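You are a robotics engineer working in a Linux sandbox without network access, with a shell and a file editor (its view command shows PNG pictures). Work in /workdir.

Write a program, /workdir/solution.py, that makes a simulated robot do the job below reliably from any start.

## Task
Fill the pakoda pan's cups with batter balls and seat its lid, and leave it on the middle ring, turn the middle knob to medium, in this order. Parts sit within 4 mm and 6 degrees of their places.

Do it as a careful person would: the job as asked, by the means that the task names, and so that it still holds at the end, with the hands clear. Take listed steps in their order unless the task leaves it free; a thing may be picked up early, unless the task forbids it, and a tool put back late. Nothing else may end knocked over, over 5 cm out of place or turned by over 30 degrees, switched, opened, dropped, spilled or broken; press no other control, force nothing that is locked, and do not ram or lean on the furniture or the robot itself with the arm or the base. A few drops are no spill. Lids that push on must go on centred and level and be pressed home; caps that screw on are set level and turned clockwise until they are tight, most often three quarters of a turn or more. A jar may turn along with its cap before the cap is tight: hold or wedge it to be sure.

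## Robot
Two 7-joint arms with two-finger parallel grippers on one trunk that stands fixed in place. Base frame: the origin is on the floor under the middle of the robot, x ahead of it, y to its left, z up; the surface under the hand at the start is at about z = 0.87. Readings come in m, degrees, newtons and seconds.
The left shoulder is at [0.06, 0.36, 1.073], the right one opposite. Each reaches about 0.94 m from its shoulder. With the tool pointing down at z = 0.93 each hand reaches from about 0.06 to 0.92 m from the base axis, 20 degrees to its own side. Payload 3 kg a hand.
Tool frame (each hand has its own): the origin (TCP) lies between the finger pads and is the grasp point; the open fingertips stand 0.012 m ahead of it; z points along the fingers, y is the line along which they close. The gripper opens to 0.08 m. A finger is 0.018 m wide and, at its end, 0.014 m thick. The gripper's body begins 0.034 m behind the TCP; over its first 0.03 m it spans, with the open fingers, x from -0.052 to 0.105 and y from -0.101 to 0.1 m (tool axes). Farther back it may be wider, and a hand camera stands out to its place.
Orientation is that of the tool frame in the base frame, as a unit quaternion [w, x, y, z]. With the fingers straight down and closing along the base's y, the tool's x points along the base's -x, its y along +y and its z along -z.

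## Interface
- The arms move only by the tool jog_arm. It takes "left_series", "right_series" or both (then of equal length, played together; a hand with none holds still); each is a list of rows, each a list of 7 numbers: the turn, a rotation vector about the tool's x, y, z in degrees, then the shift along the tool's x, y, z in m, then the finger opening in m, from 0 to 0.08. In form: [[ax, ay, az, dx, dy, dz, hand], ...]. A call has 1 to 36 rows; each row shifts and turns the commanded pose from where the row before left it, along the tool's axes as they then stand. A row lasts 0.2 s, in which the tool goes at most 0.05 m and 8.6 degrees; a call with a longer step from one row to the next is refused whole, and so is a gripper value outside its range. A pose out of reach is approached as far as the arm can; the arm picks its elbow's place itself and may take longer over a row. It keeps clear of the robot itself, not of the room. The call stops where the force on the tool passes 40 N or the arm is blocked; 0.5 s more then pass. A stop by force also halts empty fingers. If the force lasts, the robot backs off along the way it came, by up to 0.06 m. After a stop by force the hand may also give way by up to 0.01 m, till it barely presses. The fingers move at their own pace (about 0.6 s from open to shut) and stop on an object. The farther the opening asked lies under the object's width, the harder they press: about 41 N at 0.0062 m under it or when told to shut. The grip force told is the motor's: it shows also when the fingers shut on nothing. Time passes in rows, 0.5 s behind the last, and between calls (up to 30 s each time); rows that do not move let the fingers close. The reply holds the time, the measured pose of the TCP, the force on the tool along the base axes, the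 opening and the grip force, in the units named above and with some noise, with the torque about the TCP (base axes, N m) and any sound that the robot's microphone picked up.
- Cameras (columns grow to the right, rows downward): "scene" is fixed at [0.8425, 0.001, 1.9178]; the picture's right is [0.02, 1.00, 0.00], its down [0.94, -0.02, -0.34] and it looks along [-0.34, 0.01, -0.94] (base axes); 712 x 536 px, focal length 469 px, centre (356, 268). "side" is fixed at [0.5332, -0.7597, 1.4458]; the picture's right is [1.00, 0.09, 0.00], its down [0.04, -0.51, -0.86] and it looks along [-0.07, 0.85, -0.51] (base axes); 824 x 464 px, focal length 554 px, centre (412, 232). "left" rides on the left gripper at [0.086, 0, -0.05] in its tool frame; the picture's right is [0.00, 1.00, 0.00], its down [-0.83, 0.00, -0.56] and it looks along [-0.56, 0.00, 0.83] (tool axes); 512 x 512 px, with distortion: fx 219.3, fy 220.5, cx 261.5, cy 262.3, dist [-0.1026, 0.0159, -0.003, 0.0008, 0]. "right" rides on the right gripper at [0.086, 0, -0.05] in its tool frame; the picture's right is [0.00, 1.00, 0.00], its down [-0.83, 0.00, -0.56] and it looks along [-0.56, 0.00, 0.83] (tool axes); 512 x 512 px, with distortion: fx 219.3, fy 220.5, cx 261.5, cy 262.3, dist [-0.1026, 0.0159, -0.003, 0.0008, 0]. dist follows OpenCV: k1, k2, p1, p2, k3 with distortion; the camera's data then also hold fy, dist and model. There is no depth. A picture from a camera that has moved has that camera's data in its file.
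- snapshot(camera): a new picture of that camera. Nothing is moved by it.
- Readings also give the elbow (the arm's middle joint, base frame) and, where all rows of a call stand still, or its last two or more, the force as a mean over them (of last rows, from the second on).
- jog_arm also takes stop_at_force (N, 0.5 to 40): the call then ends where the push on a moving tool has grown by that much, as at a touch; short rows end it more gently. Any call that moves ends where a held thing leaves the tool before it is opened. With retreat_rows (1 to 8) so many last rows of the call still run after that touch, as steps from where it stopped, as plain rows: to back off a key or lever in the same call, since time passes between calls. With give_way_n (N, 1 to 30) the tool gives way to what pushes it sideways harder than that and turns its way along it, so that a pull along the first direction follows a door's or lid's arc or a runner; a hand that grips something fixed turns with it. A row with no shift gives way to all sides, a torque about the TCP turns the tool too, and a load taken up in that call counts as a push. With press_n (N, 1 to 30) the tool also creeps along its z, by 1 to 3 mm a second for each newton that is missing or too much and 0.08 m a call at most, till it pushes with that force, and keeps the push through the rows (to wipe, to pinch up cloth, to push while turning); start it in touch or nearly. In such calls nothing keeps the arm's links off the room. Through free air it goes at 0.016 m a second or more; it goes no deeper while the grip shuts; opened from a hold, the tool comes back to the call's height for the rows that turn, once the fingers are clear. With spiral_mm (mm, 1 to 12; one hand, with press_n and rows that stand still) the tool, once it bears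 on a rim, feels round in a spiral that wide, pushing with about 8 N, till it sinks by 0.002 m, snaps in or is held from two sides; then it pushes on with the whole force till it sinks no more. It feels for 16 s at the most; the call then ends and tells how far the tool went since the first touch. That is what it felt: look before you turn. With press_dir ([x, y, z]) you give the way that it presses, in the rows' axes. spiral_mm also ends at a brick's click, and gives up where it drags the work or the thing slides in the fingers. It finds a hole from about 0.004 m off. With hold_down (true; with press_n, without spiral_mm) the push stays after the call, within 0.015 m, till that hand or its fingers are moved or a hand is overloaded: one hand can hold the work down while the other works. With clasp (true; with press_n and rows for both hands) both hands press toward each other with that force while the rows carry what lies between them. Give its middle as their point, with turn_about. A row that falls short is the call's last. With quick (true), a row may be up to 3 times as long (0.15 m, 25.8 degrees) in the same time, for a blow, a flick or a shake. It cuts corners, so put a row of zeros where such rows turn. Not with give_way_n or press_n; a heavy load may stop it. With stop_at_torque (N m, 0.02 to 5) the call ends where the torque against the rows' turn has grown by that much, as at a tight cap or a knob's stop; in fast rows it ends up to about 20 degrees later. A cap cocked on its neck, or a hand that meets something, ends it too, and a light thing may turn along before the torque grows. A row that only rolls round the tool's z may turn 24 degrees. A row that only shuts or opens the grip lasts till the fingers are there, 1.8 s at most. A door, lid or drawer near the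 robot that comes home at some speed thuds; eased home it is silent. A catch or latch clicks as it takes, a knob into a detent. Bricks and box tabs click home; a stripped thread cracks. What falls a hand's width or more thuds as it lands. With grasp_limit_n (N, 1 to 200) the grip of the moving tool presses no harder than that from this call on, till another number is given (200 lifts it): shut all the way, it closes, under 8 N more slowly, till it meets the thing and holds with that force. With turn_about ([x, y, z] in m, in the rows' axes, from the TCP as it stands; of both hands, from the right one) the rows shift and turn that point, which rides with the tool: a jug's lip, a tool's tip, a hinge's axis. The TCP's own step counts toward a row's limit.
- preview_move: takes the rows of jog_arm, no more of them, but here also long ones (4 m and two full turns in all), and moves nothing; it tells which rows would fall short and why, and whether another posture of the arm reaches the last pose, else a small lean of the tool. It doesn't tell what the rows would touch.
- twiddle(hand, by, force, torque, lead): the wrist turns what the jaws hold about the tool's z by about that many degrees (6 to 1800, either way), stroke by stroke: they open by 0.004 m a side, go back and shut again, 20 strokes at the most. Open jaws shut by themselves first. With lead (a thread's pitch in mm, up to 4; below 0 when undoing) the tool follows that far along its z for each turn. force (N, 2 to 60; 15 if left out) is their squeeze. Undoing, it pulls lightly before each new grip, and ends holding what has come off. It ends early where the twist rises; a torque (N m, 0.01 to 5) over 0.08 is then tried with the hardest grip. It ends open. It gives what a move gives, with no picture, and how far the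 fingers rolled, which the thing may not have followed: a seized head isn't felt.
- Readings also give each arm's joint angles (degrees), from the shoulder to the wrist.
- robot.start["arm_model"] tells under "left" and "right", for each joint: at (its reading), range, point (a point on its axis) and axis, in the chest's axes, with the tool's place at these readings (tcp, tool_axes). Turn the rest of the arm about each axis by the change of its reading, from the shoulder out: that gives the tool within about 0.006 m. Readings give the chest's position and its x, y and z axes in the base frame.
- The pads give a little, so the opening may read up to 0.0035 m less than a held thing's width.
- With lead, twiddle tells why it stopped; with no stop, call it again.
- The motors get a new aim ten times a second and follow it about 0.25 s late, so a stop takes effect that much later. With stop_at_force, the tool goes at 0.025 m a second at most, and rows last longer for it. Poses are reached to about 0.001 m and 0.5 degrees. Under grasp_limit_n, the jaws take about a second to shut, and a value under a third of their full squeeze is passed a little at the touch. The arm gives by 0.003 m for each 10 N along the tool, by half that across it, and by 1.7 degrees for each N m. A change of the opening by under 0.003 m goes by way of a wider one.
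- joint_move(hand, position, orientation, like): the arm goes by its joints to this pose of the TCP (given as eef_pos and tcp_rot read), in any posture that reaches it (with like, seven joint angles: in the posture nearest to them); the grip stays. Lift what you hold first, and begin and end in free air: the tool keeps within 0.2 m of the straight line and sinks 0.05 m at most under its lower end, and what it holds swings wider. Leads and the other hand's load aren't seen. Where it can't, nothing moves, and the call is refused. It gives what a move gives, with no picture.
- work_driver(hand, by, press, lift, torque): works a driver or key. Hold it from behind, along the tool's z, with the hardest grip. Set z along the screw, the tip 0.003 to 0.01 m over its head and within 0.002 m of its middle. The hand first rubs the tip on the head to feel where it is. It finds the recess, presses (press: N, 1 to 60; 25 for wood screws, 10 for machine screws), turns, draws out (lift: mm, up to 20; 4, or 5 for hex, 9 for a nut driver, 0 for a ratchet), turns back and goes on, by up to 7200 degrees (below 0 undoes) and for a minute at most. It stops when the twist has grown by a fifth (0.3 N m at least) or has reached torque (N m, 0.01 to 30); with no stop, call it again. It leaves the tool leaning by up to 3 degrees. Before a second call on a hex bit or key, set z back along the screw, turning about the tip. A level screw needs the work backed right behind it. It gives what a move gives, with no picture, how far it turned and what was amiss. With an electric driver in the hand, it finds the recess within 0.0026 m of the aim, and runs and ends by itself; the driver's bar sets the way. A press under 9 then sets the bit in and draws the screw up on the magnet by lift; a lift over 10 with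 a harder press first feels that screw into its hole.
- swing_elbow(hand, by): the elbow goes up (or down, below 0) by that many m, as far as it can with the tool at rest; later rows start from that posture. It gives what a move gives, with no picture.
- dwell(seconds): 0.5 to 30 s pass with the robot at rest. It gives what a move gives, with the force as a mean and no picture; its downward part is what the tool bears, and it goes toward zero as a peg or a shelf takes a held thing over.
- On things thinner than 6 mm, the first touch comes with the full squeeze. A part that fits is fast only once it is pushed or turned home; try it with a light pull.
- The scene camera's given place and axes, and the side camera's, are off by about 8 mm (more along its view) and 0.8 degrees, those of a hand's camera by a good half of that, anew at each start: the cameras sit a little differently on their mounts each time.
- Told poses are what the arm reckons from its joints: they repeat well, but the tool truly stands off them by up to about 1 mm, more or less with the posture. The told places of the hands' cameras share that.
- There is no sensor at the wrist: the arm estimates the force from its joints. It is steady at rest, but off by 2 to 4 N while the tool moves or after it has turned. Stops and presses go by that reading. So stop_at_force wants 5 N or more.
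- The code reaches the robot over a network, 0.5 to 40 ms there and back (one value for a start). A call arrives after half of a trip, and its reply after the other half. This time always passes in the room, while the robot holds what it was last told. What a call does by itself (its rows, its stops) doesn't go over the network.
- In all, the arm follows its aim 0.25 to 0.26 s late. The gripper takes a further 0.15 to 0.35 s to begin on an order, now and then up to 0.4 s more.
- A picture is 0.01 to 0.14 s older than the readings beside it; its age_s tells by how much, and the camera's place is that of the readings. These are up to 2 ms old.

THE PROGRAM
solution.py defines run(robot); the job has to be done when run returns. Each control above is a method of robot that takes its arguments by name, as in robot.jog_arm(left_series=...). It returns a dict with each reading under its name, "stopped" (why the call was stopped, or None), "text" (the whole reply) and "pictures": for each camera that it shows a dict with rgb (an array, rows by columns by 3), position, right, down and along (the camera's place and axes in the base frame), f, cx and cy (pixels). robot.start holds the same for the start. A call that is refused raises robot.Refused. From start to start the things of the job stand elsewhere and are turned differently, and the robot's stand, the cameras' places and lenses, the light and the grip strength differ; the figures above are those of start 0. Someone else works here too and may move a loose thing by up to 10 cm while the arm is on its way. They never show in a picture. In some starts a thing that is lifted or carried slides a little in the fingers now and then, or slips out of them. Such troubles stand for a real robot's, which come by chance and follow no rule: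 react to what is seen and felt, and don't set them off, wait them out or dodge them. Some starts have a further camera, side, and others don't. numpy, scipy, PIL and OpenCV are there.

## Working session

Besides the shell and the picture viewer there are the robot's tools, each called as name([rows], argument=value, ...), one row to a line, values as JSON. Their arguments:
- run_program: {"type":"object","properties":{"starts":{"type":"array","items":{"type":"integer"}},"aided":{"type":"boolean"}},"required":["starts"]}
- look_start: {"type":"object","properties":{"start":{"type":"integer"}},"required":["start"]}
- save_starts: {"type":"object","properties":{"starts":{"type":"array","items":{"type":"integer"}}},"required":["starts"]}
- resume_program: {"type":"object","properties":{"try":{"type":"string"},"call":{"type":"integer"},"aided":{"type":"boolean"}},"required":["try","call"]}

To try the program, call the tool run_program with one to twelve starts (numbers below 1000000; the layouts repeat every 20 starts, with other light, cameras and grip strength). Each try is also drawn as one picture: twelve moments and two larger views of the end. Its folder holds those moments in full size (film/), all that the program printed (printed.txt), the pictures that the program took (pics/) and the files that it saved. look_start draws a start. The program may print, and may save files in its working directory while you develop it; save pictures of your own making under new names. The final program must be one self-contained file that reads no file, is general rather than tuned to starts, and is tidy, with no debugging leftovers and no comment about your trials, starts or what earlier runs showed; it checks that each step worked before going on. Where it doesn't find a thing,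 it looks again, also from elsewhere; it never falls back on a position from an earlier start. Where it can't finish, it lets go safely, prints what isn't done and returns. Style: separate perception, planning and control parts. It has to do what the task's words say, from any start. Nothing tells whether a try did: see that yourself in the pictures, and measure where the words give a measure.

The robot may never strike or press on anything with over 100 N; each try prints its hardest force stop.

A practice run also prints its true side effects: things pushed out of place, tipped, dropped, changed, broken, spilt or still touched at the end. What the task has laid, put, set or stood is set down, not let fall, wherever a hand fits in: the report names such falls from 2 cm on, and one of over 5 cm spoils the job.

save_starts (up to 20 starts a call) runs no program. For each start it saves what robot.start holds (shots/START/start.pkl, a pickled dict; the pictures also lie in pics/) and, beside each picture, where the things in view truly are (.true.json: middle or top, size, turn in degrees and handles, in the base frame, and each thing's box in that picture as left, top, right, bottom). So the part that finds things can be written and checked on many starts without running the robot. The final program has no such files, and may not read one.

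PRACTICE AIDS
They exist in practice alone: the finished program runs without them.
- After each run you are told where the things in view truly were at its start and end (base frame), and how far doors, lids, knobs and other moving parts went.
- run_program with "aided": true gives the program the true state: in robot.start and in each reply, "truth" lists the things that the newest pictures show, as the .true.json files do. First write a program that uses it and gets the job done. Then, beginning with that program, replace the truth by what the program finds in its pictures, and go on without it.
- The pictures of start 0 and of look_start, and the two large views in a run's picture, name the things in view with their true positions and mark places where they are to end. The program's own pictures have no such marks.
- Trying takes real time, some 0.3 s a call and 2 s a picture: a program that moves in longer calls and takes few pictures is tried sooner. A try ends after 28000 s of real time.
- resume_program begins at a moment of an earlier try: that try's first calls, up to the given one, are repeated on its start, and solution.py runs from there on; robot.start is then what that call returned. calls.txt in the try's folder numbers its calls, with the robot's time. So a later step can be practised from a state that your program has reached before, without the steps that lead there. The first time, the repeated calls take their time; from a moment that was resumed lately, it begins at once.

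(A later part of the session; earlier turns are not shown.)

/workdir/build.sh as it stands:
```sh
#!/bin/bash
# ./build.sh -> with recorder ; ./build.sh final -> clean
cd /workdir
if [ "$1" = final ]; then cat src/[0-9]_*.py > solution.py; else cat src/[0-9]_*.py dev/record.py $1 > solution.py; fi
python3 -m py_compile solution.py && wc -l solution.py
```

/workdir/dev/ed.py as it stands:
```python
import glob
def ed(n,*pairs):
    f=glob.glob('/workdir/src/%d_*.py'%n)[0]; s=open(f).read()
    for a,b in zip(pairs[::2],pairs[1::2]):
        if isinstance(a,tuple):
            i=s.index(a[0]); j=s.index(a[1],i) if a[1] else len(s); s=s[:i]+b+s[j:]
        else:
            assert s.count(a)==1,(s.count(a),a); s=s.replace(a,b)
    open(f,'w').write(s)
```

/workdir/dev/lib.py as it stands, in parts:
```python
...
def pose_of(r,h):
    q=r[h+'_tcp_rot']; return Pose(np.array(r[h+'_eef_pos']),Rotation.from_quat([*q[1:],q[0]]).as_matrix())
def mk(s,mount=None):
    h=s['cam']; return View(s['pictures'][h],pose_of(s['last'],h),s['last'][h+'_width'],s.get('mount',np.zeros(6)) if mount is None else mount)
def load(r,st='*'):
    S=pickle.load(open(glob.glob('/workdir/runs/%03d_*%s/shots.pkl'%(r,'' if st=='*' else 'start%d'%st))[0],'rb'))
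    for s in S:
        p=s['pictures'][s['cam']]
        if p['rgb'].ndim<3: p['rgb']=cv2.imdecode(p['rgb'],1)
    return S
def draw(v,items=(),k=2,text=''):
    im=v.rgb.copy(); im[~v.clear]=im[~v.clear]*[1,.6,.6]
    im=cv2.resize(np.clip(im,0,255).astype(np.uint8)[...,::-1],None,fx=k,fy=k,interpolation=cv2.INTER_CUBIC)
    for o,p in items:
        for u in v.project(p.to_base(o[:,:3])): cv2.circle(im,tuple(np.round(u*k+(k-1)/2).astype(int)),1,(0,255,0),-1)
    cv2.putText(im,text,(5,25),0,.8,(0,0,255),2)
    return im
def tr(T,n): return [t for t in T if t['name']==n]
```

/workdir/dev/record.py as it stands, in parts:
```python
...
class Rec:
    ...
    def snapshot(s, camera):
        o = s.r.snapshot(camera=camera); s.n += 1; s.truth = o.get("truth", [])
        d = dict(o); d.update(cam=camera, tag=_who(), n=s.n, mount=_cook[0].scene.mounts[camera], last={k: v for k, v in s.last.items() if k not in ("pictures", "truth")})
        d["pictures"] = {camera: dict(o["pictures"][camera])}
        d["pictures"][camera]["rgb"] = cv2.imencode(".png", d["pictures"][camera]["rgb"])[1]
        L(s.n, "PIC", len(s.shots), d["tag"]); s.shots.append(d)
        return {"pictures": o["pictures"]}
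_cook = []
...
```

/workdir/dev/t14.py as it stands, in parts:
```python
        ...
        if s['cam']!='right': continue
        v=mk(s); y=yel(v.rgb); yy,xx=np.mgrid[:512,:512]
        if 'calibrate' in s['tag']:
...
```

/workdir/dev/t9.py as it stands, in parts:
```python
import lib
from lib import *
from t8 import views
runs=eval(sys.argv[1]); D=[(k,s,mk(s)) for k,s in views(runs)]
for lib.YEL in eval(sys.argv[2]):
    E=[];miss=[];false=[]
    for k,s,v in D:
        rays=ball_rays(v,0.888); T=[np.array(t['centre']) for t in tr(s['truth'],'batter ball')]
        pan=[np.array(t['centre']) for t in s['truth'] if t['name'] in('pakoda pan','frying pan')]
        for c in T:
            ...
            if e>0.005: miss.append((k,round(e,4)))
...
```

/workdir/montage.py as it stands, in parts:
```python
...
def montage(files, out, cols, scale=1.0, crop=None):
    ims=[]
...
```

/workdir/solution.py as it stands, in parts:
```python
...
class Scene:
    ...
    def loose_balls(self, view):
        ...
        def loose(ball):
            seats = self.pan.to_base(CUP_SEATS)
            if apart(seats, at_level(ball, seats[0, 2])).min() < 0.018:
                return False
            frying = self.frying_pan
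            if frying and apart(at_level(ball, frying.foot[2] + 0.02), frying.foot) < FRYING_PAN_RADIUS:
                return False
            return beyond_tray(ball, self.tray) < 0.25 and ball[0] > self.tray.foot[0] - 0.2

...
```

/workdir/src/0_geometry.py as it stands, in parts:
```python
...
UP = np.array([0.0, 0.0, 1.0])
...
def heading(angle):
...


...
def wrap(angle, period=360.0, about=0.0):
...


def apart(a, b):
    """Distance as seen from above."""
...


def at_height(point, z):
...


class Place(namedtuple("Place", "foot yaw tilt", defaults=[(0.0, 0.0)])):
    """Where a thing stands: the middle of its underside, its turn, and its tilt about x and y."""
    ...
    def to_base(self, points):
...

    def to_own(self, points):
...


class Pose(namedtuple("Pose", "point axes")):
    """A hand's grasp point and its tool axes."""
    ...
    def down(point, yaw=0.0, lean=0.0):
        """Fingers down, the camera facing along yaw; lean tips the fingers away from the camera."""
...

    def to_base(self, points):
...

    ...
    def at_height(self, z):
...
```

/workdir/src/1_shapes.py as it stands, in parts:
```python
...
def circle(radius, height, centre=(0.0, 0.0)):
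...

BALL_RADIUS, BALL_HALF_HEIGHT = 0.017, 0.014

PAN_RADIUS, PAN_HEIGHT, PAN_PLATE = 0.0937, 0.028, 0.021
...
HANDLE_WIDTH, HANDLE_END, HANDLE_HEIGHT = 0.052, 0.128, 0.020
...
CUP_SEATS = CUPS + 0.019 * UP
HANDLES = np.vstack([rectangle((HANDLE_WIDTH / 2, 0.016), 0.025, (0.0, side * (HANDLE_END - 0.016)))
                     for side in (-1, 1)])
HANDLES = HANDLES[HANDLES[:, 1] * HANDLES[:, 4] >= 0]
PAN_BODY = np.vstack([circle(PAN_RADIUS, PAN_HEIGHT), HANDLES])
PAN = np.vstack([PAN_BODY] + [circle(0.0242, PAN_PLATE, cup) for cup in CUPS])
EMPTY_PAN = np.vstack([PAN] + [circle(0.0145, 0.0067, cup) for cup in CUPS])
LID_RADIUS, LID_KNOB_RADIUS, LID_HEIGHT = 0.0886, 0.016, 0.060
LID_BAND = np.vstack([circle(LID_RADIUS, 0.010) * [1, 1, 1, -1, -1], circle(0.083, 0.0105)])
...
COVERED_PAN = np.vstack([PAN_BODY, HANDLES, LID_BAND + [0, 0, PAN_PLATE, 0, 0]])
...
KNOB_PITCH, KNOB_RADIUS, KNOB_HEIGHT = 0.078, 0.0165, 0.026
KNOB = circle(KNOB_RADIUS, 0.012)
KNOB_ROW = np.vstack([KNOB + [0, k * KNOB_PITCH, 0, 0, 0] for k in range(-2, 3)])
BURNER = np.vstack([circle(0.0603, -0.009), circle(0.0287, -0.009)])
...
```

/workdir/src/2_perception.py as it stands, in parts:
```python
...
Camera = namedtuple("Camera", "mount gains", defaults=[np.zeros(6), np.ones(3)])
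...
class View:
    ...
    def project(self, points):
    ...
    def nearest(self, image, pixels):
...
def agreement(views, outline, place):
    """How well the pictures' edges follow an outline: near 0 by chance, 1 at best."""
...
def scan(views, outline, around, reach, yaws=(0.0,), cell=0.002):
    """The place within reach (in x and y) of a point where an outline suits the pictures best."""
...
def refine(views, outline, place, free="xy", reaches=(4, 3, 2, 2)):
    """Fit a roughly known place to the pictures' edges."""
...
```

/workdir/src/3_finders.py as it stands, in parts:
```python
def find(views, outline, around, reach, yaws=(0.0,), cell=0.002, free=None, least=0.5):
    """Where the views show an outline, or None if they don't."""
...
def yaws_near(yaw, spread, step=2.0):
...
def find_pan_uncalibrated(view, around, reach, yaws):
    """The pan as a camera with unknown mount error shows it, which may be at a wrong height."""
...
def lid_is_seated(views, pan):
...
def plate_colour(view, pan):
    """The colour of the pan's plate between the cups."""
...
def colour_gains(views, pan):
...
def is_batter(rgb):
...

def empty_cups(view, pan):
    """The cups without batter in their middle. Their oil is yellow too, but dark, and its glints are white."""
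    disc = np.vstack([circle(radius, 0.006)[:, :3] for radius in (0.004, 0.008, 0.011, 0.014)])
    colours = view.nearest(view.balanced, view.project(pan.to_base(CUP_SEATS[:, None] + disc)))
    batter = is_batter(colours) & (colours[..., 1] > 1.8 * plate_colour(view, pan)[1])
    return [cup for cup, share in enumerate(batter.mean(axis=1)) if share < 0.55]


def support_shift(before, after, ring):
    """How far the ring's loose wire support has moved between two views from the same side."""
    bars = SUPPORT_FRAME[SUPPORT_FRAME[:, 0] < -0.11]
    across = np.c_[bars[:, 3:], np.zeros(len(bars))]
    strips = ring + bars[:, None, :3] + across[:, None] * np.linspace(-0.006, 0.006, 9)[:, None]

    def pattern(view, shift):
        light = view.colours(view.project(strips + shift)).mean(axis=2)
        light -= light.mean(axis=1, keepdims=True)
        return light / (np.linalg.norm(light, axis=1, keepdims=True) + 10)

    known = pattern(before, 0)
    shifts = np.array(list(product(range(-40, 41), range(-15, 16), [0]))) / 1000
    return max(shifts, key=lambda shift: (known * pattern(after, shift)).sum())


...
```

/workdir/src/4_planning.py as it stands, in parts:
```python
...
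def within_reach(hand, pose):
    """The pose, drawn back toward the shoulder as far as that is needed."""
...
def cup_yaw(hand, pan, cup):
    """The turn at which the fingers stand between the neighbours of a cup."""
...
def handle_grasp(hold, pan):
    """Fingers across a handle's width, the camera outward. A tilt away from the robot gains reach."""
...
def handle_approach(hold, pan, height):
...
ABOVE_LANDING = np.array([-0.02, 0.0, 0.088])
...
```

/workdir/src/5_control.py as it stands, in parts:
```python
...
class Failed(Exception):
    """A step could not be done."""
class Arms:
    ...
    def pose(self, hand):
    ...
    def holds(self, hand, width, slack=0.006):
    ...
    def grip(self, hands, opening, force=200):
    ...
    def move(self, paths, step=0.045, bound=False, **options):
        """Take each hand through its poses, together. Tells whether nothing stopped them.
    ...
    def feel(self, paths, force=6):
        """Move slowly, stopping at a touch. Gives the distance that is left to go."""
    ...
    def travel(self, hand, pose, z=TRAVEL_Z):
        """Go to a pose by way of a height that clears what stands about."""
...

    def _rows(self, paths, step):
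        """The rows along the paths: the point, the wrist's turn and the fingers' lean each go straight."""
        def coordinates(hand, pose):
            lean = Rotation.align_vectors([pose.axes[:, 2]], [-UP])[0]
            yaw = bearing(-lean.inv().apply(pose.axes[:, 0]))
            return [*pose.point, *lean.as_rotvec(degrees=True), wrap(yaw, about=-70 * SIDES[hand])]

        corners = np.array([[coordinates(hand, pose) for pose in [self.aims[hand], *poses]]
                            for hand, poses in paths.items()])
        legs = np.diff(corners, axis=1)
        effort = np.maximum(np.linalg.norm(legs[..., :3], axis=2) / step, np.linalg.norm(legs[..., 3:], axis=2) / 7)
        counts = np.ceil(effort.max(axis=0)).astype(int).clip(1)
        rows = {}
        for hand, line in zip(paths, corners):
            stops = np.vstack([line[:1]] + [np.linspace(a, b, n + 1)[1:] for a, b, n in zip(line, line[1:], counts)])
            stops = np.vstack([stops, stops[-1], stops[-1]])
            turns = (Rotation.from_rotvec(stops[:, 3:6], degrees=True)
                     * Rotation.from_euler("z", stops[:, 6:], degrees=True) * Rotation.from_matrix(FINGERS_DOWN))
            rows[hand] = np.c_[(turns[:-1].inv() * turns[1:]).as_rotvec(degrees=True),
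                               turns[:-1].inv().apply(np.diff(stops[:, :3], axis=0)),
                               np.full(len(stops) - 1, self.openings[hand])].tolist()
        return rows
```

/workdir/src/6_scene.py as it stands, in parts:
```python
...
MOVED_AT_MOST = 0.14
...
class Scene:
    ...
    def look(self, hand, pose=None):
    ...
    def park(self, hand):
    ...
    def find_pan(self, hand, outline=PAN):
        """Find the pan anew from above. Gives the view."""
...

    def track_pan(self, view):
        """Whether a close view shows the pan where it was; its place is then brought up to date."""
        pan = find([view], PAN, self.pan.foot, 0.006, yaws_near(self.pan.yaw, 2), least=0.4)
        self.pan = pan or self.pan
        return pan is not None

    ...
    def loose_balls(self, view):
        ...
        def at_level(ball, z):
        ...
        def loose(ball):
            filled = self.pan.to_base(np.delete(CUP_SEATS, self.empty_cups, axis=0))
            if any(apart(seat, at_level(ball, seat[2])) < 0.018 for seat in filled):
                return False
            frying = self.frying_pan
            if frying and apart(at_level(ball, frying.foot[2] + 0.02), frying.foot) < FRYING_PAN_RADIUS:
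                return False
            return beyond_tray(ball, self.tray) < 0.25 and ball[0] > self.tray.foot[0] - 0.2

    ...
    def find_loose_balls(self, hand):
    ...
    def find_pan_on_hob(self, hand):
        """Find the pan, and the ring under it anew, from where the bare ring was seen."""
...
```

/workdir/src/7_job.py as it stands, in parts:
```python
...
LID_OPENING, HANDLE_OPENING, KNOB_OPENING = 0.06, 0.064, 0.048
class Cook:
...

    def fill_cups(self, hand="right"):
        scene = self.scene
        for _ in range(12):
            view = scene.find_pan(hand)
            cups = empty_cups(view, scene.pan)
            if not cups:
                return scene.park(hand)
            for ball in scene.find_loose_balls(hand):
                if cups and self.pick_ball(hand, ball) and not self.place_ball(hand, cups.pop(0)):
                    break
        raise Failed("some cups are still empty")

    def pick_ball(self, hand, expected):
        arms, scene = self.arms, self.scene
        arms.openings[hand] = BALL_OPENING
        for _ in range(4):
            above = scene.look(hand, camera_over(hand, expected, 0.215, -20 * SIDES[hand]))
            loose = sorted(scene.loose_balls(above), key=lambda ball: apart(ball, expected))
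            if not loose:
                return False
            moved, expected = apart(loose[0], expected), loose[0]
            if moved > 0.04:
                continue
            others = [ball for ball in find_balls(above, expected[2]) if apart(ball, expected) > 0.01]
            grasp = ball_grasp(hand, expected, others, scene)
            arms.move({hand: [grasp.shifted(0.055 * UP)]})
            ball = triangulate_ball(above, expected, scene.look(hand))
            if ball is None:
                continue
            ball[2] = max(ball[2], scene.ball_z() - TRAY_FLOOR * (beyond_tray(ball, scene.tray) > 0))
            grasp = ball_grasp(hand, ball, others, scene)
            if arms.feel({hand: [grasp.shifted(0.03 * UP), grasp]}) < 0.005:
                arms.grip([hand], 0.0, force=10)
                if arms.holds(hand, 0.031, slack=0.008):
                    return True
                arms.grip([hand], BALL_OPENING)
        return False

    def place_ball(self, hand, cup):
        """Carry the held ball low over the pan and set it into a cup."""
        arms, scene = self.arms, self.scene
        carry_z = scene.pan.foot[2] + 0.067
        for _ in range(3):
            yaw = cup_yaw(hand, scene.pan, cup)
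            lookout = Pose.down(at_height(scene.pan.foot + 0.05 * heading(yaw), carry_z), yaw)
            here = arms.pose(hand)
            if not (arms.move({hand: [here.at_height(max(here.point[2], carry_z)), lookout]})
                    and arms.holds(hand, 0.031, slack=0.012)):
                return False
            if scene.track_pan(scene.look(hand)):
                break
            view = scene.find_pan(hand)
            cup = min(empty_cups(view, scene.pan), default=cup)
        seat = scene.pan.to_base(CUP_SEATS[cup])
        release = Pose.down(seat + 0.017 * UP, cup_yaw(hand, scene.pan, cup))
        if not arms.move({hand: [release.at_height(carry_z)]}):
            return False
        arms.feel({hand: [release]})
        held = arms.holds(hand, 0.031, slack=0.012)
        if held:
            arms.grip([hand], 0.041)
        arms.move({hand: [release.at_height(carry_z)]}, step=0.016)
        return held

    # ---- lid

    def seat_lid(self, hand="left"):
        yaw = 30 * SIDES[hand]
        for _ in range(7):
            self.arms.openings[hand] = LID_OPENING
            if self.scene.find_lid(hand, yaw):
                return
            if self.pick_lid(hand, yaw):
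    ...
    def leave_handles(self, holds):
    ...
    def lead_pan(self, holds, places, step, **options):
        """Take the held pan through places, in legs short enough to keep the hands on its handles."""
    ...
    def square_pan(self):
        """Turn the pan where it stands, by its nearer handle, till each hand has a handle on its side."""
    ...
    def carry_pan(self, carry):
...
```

```bash
cd /workdir/dev && python3 - <<'E'
from ed import ed
ed(3,("def empty_cups","def support_shift"),'''def shows_batter(view, pan, point):
    """Whether a ball lies at a point in the pan. The oil there is yellow too, but dark, and its glints are white."""
    disc = np.vstack([circle(radius, 0.006)[:, :3] for radius in (0.004, 0.008, 0.011, 0.014)])
    colours = view.nearest(view.balanced, view.project(point + disc))
    return (is_batter(colours) & (colours[:, 1] > 1.8 * plate_colour(view, pan)[1])).mean() > 0.55


def empty_cups(view, pan):
    return [cup for cup, seat in enumerate(pan.to_base(CUP_SEATS)) if not shows_batter(view, pan, seat)]


''')
ed(6,('''            filled = self.pan''','''            frying = self'''),'''            seats = self.pan.to_base(CUP_SEATS)
            in_pan = at_level(ball, seats[0, 2])
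            if apart(in_pan, self.pan.foot) < PAN_RADIUS:
                in_cup = apart(np.delete(seats, self.empty_cups, axis=0), in_pan) < 0.018
                return shows_batter(view, self.pan, in_pan) and not in_cup.any()
''',
'''    def track_pan(''','''    def find_empty_cups(self, hand):
        view = self.find_pan(hand)
        self.empty_cups = empty_cups(view, self.pan)
        return self.empty_cups

    def track_pan(''')
ed(7,('''    def fill_cups''','''    def pick_ball'''),'''    def fill_cups(self, hand="right"):
        scene = self.scene
        for _ in range(14):
            if not scene.find_empty_cups(hand):
                return scene.park(hand)
            for ball in scene.find_loose_balls(hand):
                if scene.empty_cups and self.pick_ball(hand, ball) and not self.place_ball(hand):
                    break
        raise Failed("some cups are still empty")

''',
('''    def place_ball''','''    # ---- lid'''),'''    def place_ball(self, hand):
        """Carry the held ball low over the pan and set it into an empty cup."""
        arms, scene = self.arms, self.scene
        carry_z = scene.pan.foot[2] + 0.067
        for _ in range(4):
            yaw = cup_yaw(hand, scene.pan, scene.empty_cups[0])
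            lookout = Pose.down(at_height(scene.pan.foot + 0.05 * heading(yaw), carry_z), yaw)
            if not (arms.carry(hand, lookout) and arms.holds(hand, BALL_WIDTH, slack=0.012)):
                return False
            if scene.track_pan(scene.look(hand)):
                break
            if not scene.find_empty_cups(hand):
                raise Failed("no cup is free for the ball in the hand")
        else:
            raise Failed("the pan isn't to be seen under the ball")
        cup = scene.empty_cups.pop(0)
        release = Pose.down(scene.pan.to_base(CUP_SEATS[cup]) + 0.017 * UP, cup_yaw(hand, scene.pan, cup))
        if not arms.move({hand: [release.at_height(carry_z)]}):
            return False
        arms.feel({hand: [release]})
        held = arms.holds(hand, BALL_WIDTH, slack=0.012)
        if held:
            arms.grip([hand], 0.041)
        arms.move({hand: [release.at_height(carry_z)]}, step=0.016)
        return held

''',"arms.holds(hand, 0.031, slack=0.008)","arms.holds(hand, BALL_WIDTH, slack=0.008)",
'''            here = arms.pose(hand)
            arms.move({hand: [here.at_height(max(here.point[2], carry_z)), lookout]}, step=0.025)
            if not arms.holds(hand, 2 * LID_KNOB_RADIUS):
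''','''            arms.carry(hand, lookout, step=0.025)
            if not arms.holds(hand, 2 * LID_KNOB_RADIUS):
''')
ed(1,"BALL_RADIUS, BALL_HALF_HEIGHT = 0.017, 0.014","BALL_RADIUS, BALL_HALF_HEIGHT, BALL_WIDTH = 0.017, 0.014, 0.031")
ed(5,"    def _rows(",'''    def carry(self, hand, pose, **options):
        """Lift what the hand holds to the height of a pose, then go there."""
        here = self.pose(hand)
        return self.move({hand: [here.at_height(max(here.point[2], pose.point[2])), pose]}, **options)

    def _rows(''')
s=open('record.py').read()
s=s.replace("mount=_cook[0].scene.mounts[camera]","mount=_cook[0].scene.cameras[camera].mount, gains=_cook[0].scene.cameras[camera].gains")
open('record.py','w').write(s)
s=open('lib.py').read()
s=s.replace("s.get('mount',np.zeros(6)) if mount is None else mount)","Camera(s.get('mount',np.zeros(6)) if mount is None else mount,s.get('gains',np.ones(3))))")
s=s.replace("    return S\n","""    if 'gains' not in S[0]:
        c=[s for s in S if s['cam']=='right' and 'calibrate' in s['tag']][-4:]
        t=tr(c[0]['truth'],'pakoda pan')[0]; m=[s for s in S if s['cam']=='right'][-1]['mount']
        g=colour_gains([mk(s,m) for s in c],Place(np.array(t['centre'])-0.014*UP,t['yaw']+90))
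        for s in S:
            if s['cam']=='right': s['gains']=g
    return S
""")
open('lib.py','w').write(s)
E
sed -i 's/y=yel(v.rgb); yy/y=yel(v.balanced); yy/' t14.py; python3 t14.py | cut -c1-90;  python3 t9.py "[(13,0),(13,3),(13,4),(13,7),(13,10),(13,15),(11,3)]" "(0.11,)"
cat > t16.py <<'E'
from lib import *
for r,st in eval(sys.argv[1]):
    for i,s in enumerate(load(r,st)):
        if 'find_knob' in s['tag']:
            v=mk(s); k=tr(s['truth'],'middle knob')[0]; c=at_height(k['centre'],0.891)
            row=find([v],KNOB_ROW,c+[.02,.05,0],(0.12,0.25),yaws_near(0,10,1))
            print(st,'knob',((row.foot-c)*1000).round(1),[round(float(agreement([v],KNOB+[0,j*KNOB_PITCH,0,0,0],row)),2) for j in range(-3,4)])
        if 'on_hob' in s['tag']:
            v=mk(s); t=tr(s['truth'],'pakoda pan')[0]; c=np.array(t['centre'])-0.014*UP; l=np.array(tr(s['truth'],'glass lid')[0]['centre'])
            pan=find([v],COVERED_PAN,c,0.02,yaws_near(t['yaw']+90,4),least=0)
            p2=refine([v],PAN_BODY,pan,'xyt',(2,2)); 
            b=find([v],LID_BAND,pan.foot+PAN_PLATE*UP,0.006,cell=0.001,least=0)
            print(st,'hob',((pan.foot-c)*1000).round(1)[:2],'body',((p2.foot-c)*1000).round(1)[:2],'lid',((b.foot-l)*1000).round(1)[:2],'band %.2f off %.1f'%(agreement([v],LID_BAND,b),1000*apart(b.foot,pan.foot)),empty_cups(v,pan))
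E
python3 t16.py "[(8,1),(13,0),(13,3),(13,4),(13,6),(13,15),(13,17)]"
```

```text
1 ball [0.2  0.24 0.28] min [0.17 0.21 0.27] gnd [-0.13 -0.09] max [-0.02  0.01] pic [-0.2
0 ball [0.23 0.26 0.29] min [0.19 0.22 0.27] gnd [-0.07 -0.01] max [-0.    0.09] pic [-0.2
3 ball [0.22 0.25 0.3 ] min [0.06 0.12 0.25] gnd [-0.02  0.  ] max [0.03 0.04] pic [-0.23 
4 ball [0.22 0.25 0.3 ] min [0.19 0.23 0.26] gnd [-0.09 -0.  ] max [0.   0.07] pic [-0.28 
6 ball [0.22 0.25 0.29] min [0.19 0.23 0.27] gnd [-0.09 -0.04] max [-0.01  0.05] pic [-0.2
7 ball [0.22 0.25 0.3 ] min [0.12 0.2  0.29] gnd [-0.1  -0.03] max [-0.    0.03] pic [-0.2
10 ball [0.2  0.23 0.27] min [0.18 0.2  0.24] gnd [-0.1  -0.05] max [0.   0.05] pic [-0.29
15 ball [0.22 0.25 0.3 ] min [0.18 0.22 0.27] gnd [-0.08 -0.02] max [0.01 0.03] pic [-0.26
17 ball [0.22 0.25 0.29] min [0.15 0.2  0.26] gnd [-0.06 -0.01] max [0.03 0.06] pic [-0.24
0.11 528 [1.4 2.3 4.9] miss [] false 0 []
1 hob [0.6 0.2] body [0.5 0.3] lid [1.6 1. ] band 0.85 off 1.1 [1]
1 hob [ 0.5 -1.3] body [ 0.3 -1.1] lid [ 1.4 -0.4] band 0.85 off 0.9 [1]
1 knob [ 1.5 -0.9  0. ] [0.11, 0.61, 0.82, 0.9, 0.78, 0.66, -0.06]
0 hob [ 1.3 -1. ] body [ 1.6 -1.1] lid [ 0.4 -2. ] band 0.94 off 0.1 [1, 5]
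0 hob [ 1.6 -1.9] body [ 2.7 -2.3] lid [ 0.3 -2.5] band 0.92 off 0.5 [1, 5]
0 knob [ 0.4 -1.9  0. ] [0.02, 0.74, 0.92, 0.91, 0.8, 0.82, -0.06]
3 hob [-0.1 -0.6] body [-0.6  0.1] lid [0.4 0.4] band 0.96 off 1.5 [1, 6]
3 hob [ 0.6 -1. ] body [ 0.2 -1.4] lid [-0.4  0.1] band 0.94 off 0.1 [1, 6]
3 knob [ 0.3 -1.4  0. ] [0.04, 0.63, 0.77, 0.91, 0.81, 0.82, 0.11]
4 hob [-1.2 -0.1] body [-0.5 -0.4] lid [-0.4 -1.1] band 0.96 off 0.2 [1]
4 hob [-1.6  0.2] body [-0.7 -0.1] lid [-0.  -0.9] band 0.93 off 0.4 [1]
4 hob [-2.  -0.2] body [-0.6 -0.6] lid [-0.2 -1.4] band 0.93 off 0.3 [1]
4 hob [-2.  -0.7] body [-1.4 -0.6] lid [-0.2 -1. ] band 0.92 off 0.3 [1]
4 knob [-0.3 -1.5  0. ] [0.04, 0.64, 0.87, 0.96, 0.77, 0.73, 0.09]
6 hob [-0.1  0.8] body [-0.1  0.4] lid [-0.5 -0.1] band 0.93 off 0.6 [1]
6 hob [-0.7 -0.3] body [-0.3 -0.6] lid [-0.6  0.7] band 0.91 off 0.0 [1]
6 hob [-0.5 -0.1] body [-0.3 -0.5] lid [-0.6  0.9] band 0.92 off 0.1 [1]
6 hob [-1.1 -0.3] body [-0.9 -0.7] lid [-0.2  0.6] band 0.93 off 0.1 [1]
6 knob [-0.6 -0.3  0. ] [0.08, 0.66, 0.81, 0.96, 0.78, 0.77, 0.02]
15 hob [-0.5 -0.3] body [-0.4 -0.7] lid [-0.5 -1.4] band 0.96 off 0.0 [1]
15 hob [-0.8 -0.6] body [-0.9 -1. ] lid [ 0.2 -0.6] band 0.95 off 0.1 [1]
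15 knob [-0.2 -2.4  0. ] [0.1, 0.62, 0.75, 0.94, 0.89, 0.84, -0.11]
17 hob [-1.1  1.3] body [-1.1  0.5] lid [-1.   1.5] band 0.92 off 0.2 [4]
```

```bash
cd /workdir/dev && cat > t17.py <<'E'
from lib import *
R={}
ims=[]
for r,st in eval(sys.argv[1]):
    n=0
    for i,s in enumerate(load(r,st)):
        if 'find_ring' in s['tag']:
            v=mk(s); c=np.array(tr(s['truth'],'middle ring')[0]['top']); e=find([v],BURNER,c,0.02).foot-c; R.setdefault('burner',[]).append(e[:2]*1000); vb=v
        if 'on_hob' in s['tag']:
            v=mk(s); t=tr(s['truth'],'pakoda pan')[0]; c=np.array(t['centre'])-0.014*UP
            pan=find([v],COVERED_PAN,c,0.02,yaws_near(t['yaw']+90,4),least=0)
            for name,p in dict(cov=pan,body=refine([v],PAN_BODY,pan,'xyt',(2,2)),pan=refine([v],PAN,pan,'xyt',(2,2)),panh=refine([v],np.vstack([PAN,HANDLES,HANDLES]),pan,'xyt',(2,2))).items(): R.setdefault(name,[]).append((p.foot-c-e)[:2]*1000)
            if n==0 and len(ims)<6:
                u=(2*v.project(c)).astype(int)
                for w in (vb,v): ims.append(draw(w)[u[1]-200:u[1]+200,u[0]-220:u[0]+220])
            n+=1
for k,E in R.items(): E=np.array(E); print(k,E.mean(0).round(2),E.std(0).round(2),np.sort(np.hypot(*E.T))[-4:].round(1))
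montage(ims[::2]+ims[1::2],'/workdir/v/a.png',3)
E
python3 t17.py "[(13,0),(13,4),(13,6),(13,3),(13,15),(13,17)]"
```

```text
burner [-0.97 -0.51] [0.41 1.07] [1.5 1.7 1.8 2.1]
cov [0.41 0.26] [0.78 0.76] [1.6 1.6 1.7 1.8]
body [ 0.76 -0.01] [0.71 0.82] [1.4 1.6 2.  2.9]
pan [0.7  0.04] [0.6 0.4] [1.1 1.2 1.3 2.5]
panh [0.6 0.1] [0.66 0.55] [1.1 1.2 1.4 2.6]
```

View /workdir/v/a.png

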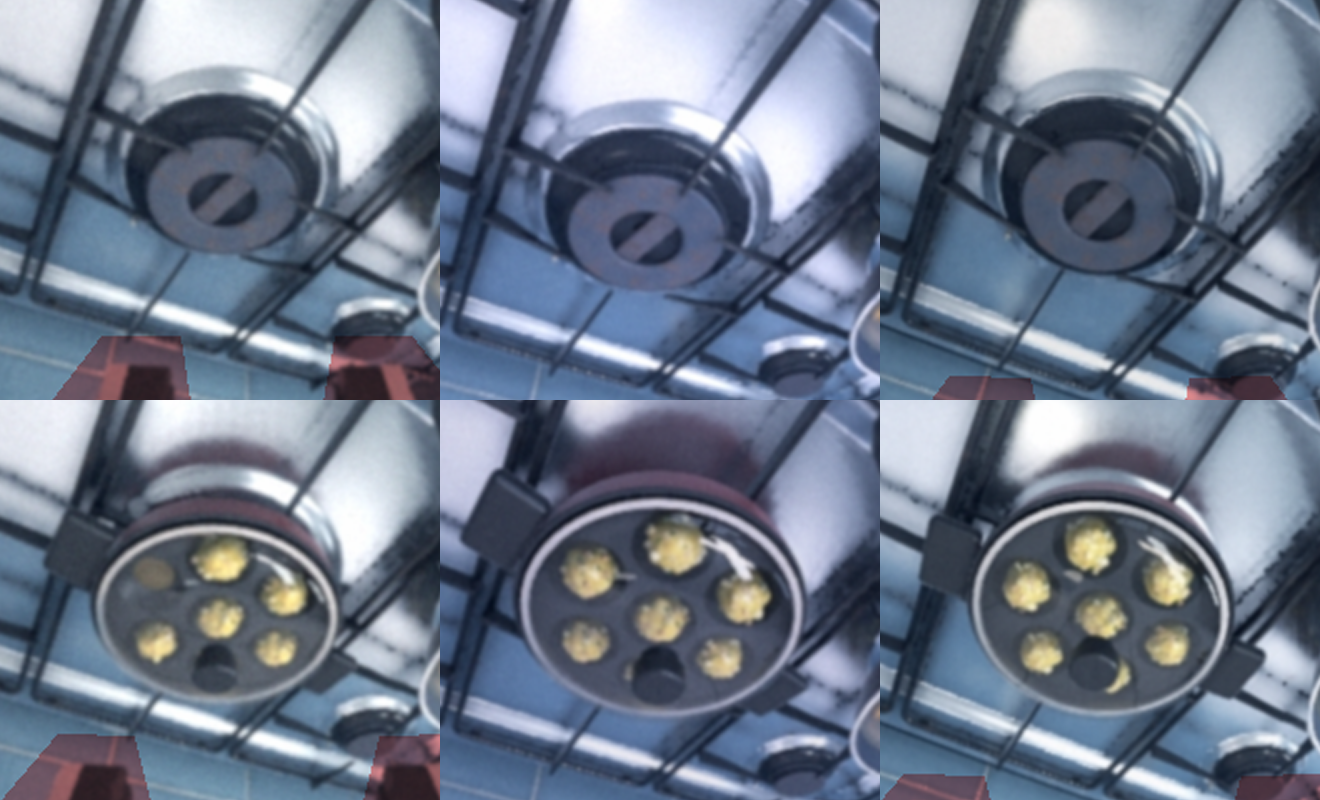

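```bash
cd /workdir/dev && python3 - <<'E'
from ed import ed
ed(1,"COVERED_PAN = np.vstack([PAN_BODY, HANDLES,","COVERED_PAN = np.vstack([PAN, HANDLES,")
E
python3 t17.py "[(13,0),(13,4),(13,6),(13,3),(13,15),(13,17)]" | head -2; python3 - <<'E'
from lib import *
for st in (0,3,4,6,15,17):
    o=[]
    for s in load(13,st):
        if 'on_hob' in s['tag'] or s['tag']=='move_pan/find_pan':
            v=mk(s); t=tr(s['truth'],'pakoda pan')[0]; c=np.array(t['centre'])-0.014*UP
            pan=find([v],COVERED_PAN,c+[.05,-.06,0],0.14,yaws_near(t['yaw']+60,90,3),least=0)
            b=find([v],LID_BAND,pan.foot+PAN_PLATE*UP,0.006,cell=0.001,least=0)
            o.append('%.2f/%.1f/%.2f/%.1f'%(agreement([v],COVERED_PAN,pan),wrap(pan.yaw-t['yaw']-90,180),agreement([v],LID_BAND,b),1000*apart(b.foot,pan.foot)))
    print(st,*o)
E
```

```text
burner [-0.97 -0.51] [0.41 1.07] [1.5 1.7 1.8 2.1]
cov [0.41 0.18] [0.55 0.54] [1.2 1.2 1.3 1.6]
0 0.78/-0.2/0.97/0.7 0.85/-0.1/0.97/0.9 0.68/-0.4/0.93/0.3 0.70/-0.2/0.92/0.4
3 0.84/0.5/0.99/1.2 0.69/0.4/0.96/1.9 0.71/0.6/0.94/1.1
4 0.85/-0.5/0.98/1.1 0.71/-0.2/0.96/0.9 0.71/0.4/0.93/0.7 0.68/1.4/0.93/0.6 0.66/0.9/0.92/0.7
6 0.86/0.4/0.97/0.2 0.70/0.1/0.93/0.2 0.73/0.2/0.91/0.2 0.71/0.6/0.92/0.3 0.71/0.5/0.93/0.3
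15 0.87/0.5/0.98/0.6 0.71/-0.3/0.96/0.4 0.72/0.4/0.95/0.5
17 0.82/0.7/0.97/0.7 0.70/0.5/0.92/0.5
```

```bash
cd /workdir/dev && cat > t18.py <<'E'
from lib import *
for r,st in eval(sys.argv[1]):
    S=pickle.load(open(glob.glob('/workdir/runs/%03d_start%d/shots.pkl'%(r,st))[0],'rb'))
    for a,b in zip(S,S[1:]):
        for name in ('batter ball','glass lid','pakoda pan'):
            A,B=tr(a['truth'],name),tr(b['truth'],name)
            if len(A)!=len(B): continue
            for p,q in zip(A,B):
                p=np.array(p['centre']);q=np.array(q['centre'])
                if apart(p,q)>0.012 and b['n']-a['n']<=4 and 'place_ball' not in b['tag']+a['tag'] and 'put_lid' not in a['tag']+b['tag']:
                    h=b['cam']; print(r,st,name,p,q,a['tag'][-14:],b['tag'][-14:],a['n'],b['n'],'dist %.3f -> %.3f'%tuple(np.linalg.norm(pose_of(s['last'],h).point-p) for s in (a,b)))
E
python3 t18.py "[(8,1),(11,0),(11,3),(11,6),(11,17),(13,0),(13,3),(13,4),(13,6),(13,7),(13,10),(13,15),(13,17)]"
```

```text
8 1 batter ball [ 0.456 -0.34   0.884] [ 0.395 -0.419  0.884] cups/pick_ball cups/pick_ball 97 99 dist 0.169 -> 0.068
11 0 batter ball [ 0.307 -0.196  0.888] [ 0.387 -0.217  0.888] cups/pick_ball cups/pick_ball 80 82 dist 0.157 -> 0.065
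13 3 batter ball [ 0.491 -0.051  0.888] [ 0.474 -0.092  0.888] cups/pick_ball cups/pick_ball 32 34 dist 0.155 -> 0.063
```

```bash
cd /workdir/dev && python3 - <<'E'
from ed import ed
ed(3,("def find_pan_uncalibrated","def find_frying_pan"),'''def find_at_any_height(view, outline, around, reach, yaws):
    """As find, for a thing that may stand on something else, or a camera whose mount error is unknown."""
    rough = scan([view], outline, around, reach, yaws, cell=0.003)
    tries = [find([view], outline, rough.foot + lift * UP, 0.02, yaws_near(rough.yaw, 4), free="xyzt")
             for lift in np.linspace(-0.021, 0.021, 7)]
    return max(filter(None, tries), key=lambda place: agreement([view], outline, place), default=None)


''')
ed(6,"find_pan_uncalibrated(view, np.array(","find_at_any_height(view, EMPTY_PAN, np.array(",
"find_pan_uncalibrated(view, places[0].foot","find_at_any_height(view, EMPTY_PAN, places[0].foot",
'''            pan = find([view], outline, self.pan.foot, MOVED_AT_MOST, yaws_near(self.pan.yaw, 90, 3))
            return pan and (pan, view)

        for _ in range(3):''','''            pan = (find([view], outline, self.pan.foot, 0.006, yaws_near(self.pan.yaw, 4), least=0.65)
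                   or find_at_any_height(view, outline, self.pan.foot, MOVED_AT_MOST, yaws_near(self.pan.yaw, 90, 3)))
            return pan and (pan, view)

        for _ in range(3):''',
'''        self.ring = self.bare_hob.point + support_shift(self.bare_hob.view, view, self.bare_hob.point)
''','''        self.ring = self.bare_hob.point + support_shift(self.bare_hob.view, view, self.bare_hob.point)
        return view
''',"from where the bare ring was seen.","from where the bare ring was seen. Gives the view.")
ed(7,('''        for _ in range(6):
            scene.find_pan("right", COVERED_PAN)''','''            arms.grip([hold.hand for hold in holds], 0.0)'''),'''        for _ in range(8):
            view = scene.find_pan("right", COVERED_PAN)
            scene.pan = Place(scene.pan.foot, wrap(scene.pan.yaw, 180))
            if not lid_is_seated([view], scene.pan):
                scene.park("right")
                self.seat_lid()
            elif abs(scene.pan.yaw) > 20:
                self.square_pan()
            elif self.take_handles(carry.holds) and self.carry_pan(carry):
                scene.park("left")
                return self.centre_pan("right")
            scene.park("left")
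        raise Failed("the hands get no lasting hold of the pan's handles")

    def take_handles(self, holds):
        arms, pan = self.arms, self.scene.pan
        for hold in reversed(holds):
            arms.openings[hold.hand] = HANDLE_OPENING
            arms.travel(hold.hand, within_reach(hold.hand, handle_approach(hold, pan, 0.075)))
        ways_down = {hold.hand: [handle_approach(hold, pan, 0.035), handle_grasp(hold, pan)] for hold in holds}
        if arms.feel(ways_down, force=9) < 0.004:
''',
('''    def carry_pan''','''            if apart(scene.pan.foot, scene.ring) < allowed'''),'''    def carry_pan(self, carry):
        """Tells whether the pan came to the hob. If a hand loses it, it goes to the nearer end of its way."""
        arms, start, (holds, end) = self.arms, self.scene.pan, carry
        above = end.foot + ABOVE_LANDING
        way = [Place(at_height(start.foot, above[2]), start.yaw), Place(above, end.yaw), end.raised(0.035),
               end.raised(0.012)]
        if self.lead_pan(holds, [start.raised(0.015)], step=0.005) and self.lead_pan(holds, way, step=0.02):
            self.lead_pan(holds, [end], step=0.002)
        else:
            middle = np.mean([arms.pose(hold.hand).point for hold in holds], axis=0) - HANDLE_HEIGHT * UP
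            end = min(start, end, key=lambda place: apart(place.foot, middle))
            if any(arms.holds(hold.hand, HANDLE_WIDTH) for hold in holds):
                over = Place(at_height(end.foot, max(middle[2], end.foot[2])), end.yaw)
                arms.move({hold.hand: [handle_grasp(hold, over)] for hold in holds}, step=0.01)
                arms.feel({hold.hand: [handle_grasp(hold, end.raised(0 if arms.holds(hold.hand, HANDLE_WIDTH) else 0.03))]
                           for hold in holds}, force=20)
            self.scene.pan = end
        self.leave_handles(holds)
        return end is not start

    def centre_pan(self, hand, allowances=(0.0015, 0.0018, 0.002, 0.0025, 0.003, 0.0035)):
        """Slide the pan by one handle till a picture shows it on the ring's middle."""
        scene = self.scene
        for allowed in allowances:
            view = scene.find_pan_on_hob(hand)
            if not lid_is_seated([view], scene.pan):
                raise Failed("the lid has left its seat")
'''),
ed(0,"    def to_own(self","    def raised(self, height):\n        return self._replace(foot=self.foot + height * UP)\n\n    def to_own(self")
ed(7,'''             ("turning the middle knob to medium", cook.set_knob)]''','''             ("turning the middle knob to medium", cook.set_knob),
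             ("seeing that the pan still stands on the ring", cook.check_pan)]''',
"    # ---- the end\n",'''    # ---- the end

    def check_pan(self):
        self.centre_pan("right", allowances=(0.004, 0.002, 0.0025, 0.003, 0.0035))
''')
E
cd .. && ./build.sh
```

```text
1299 solution.py
```

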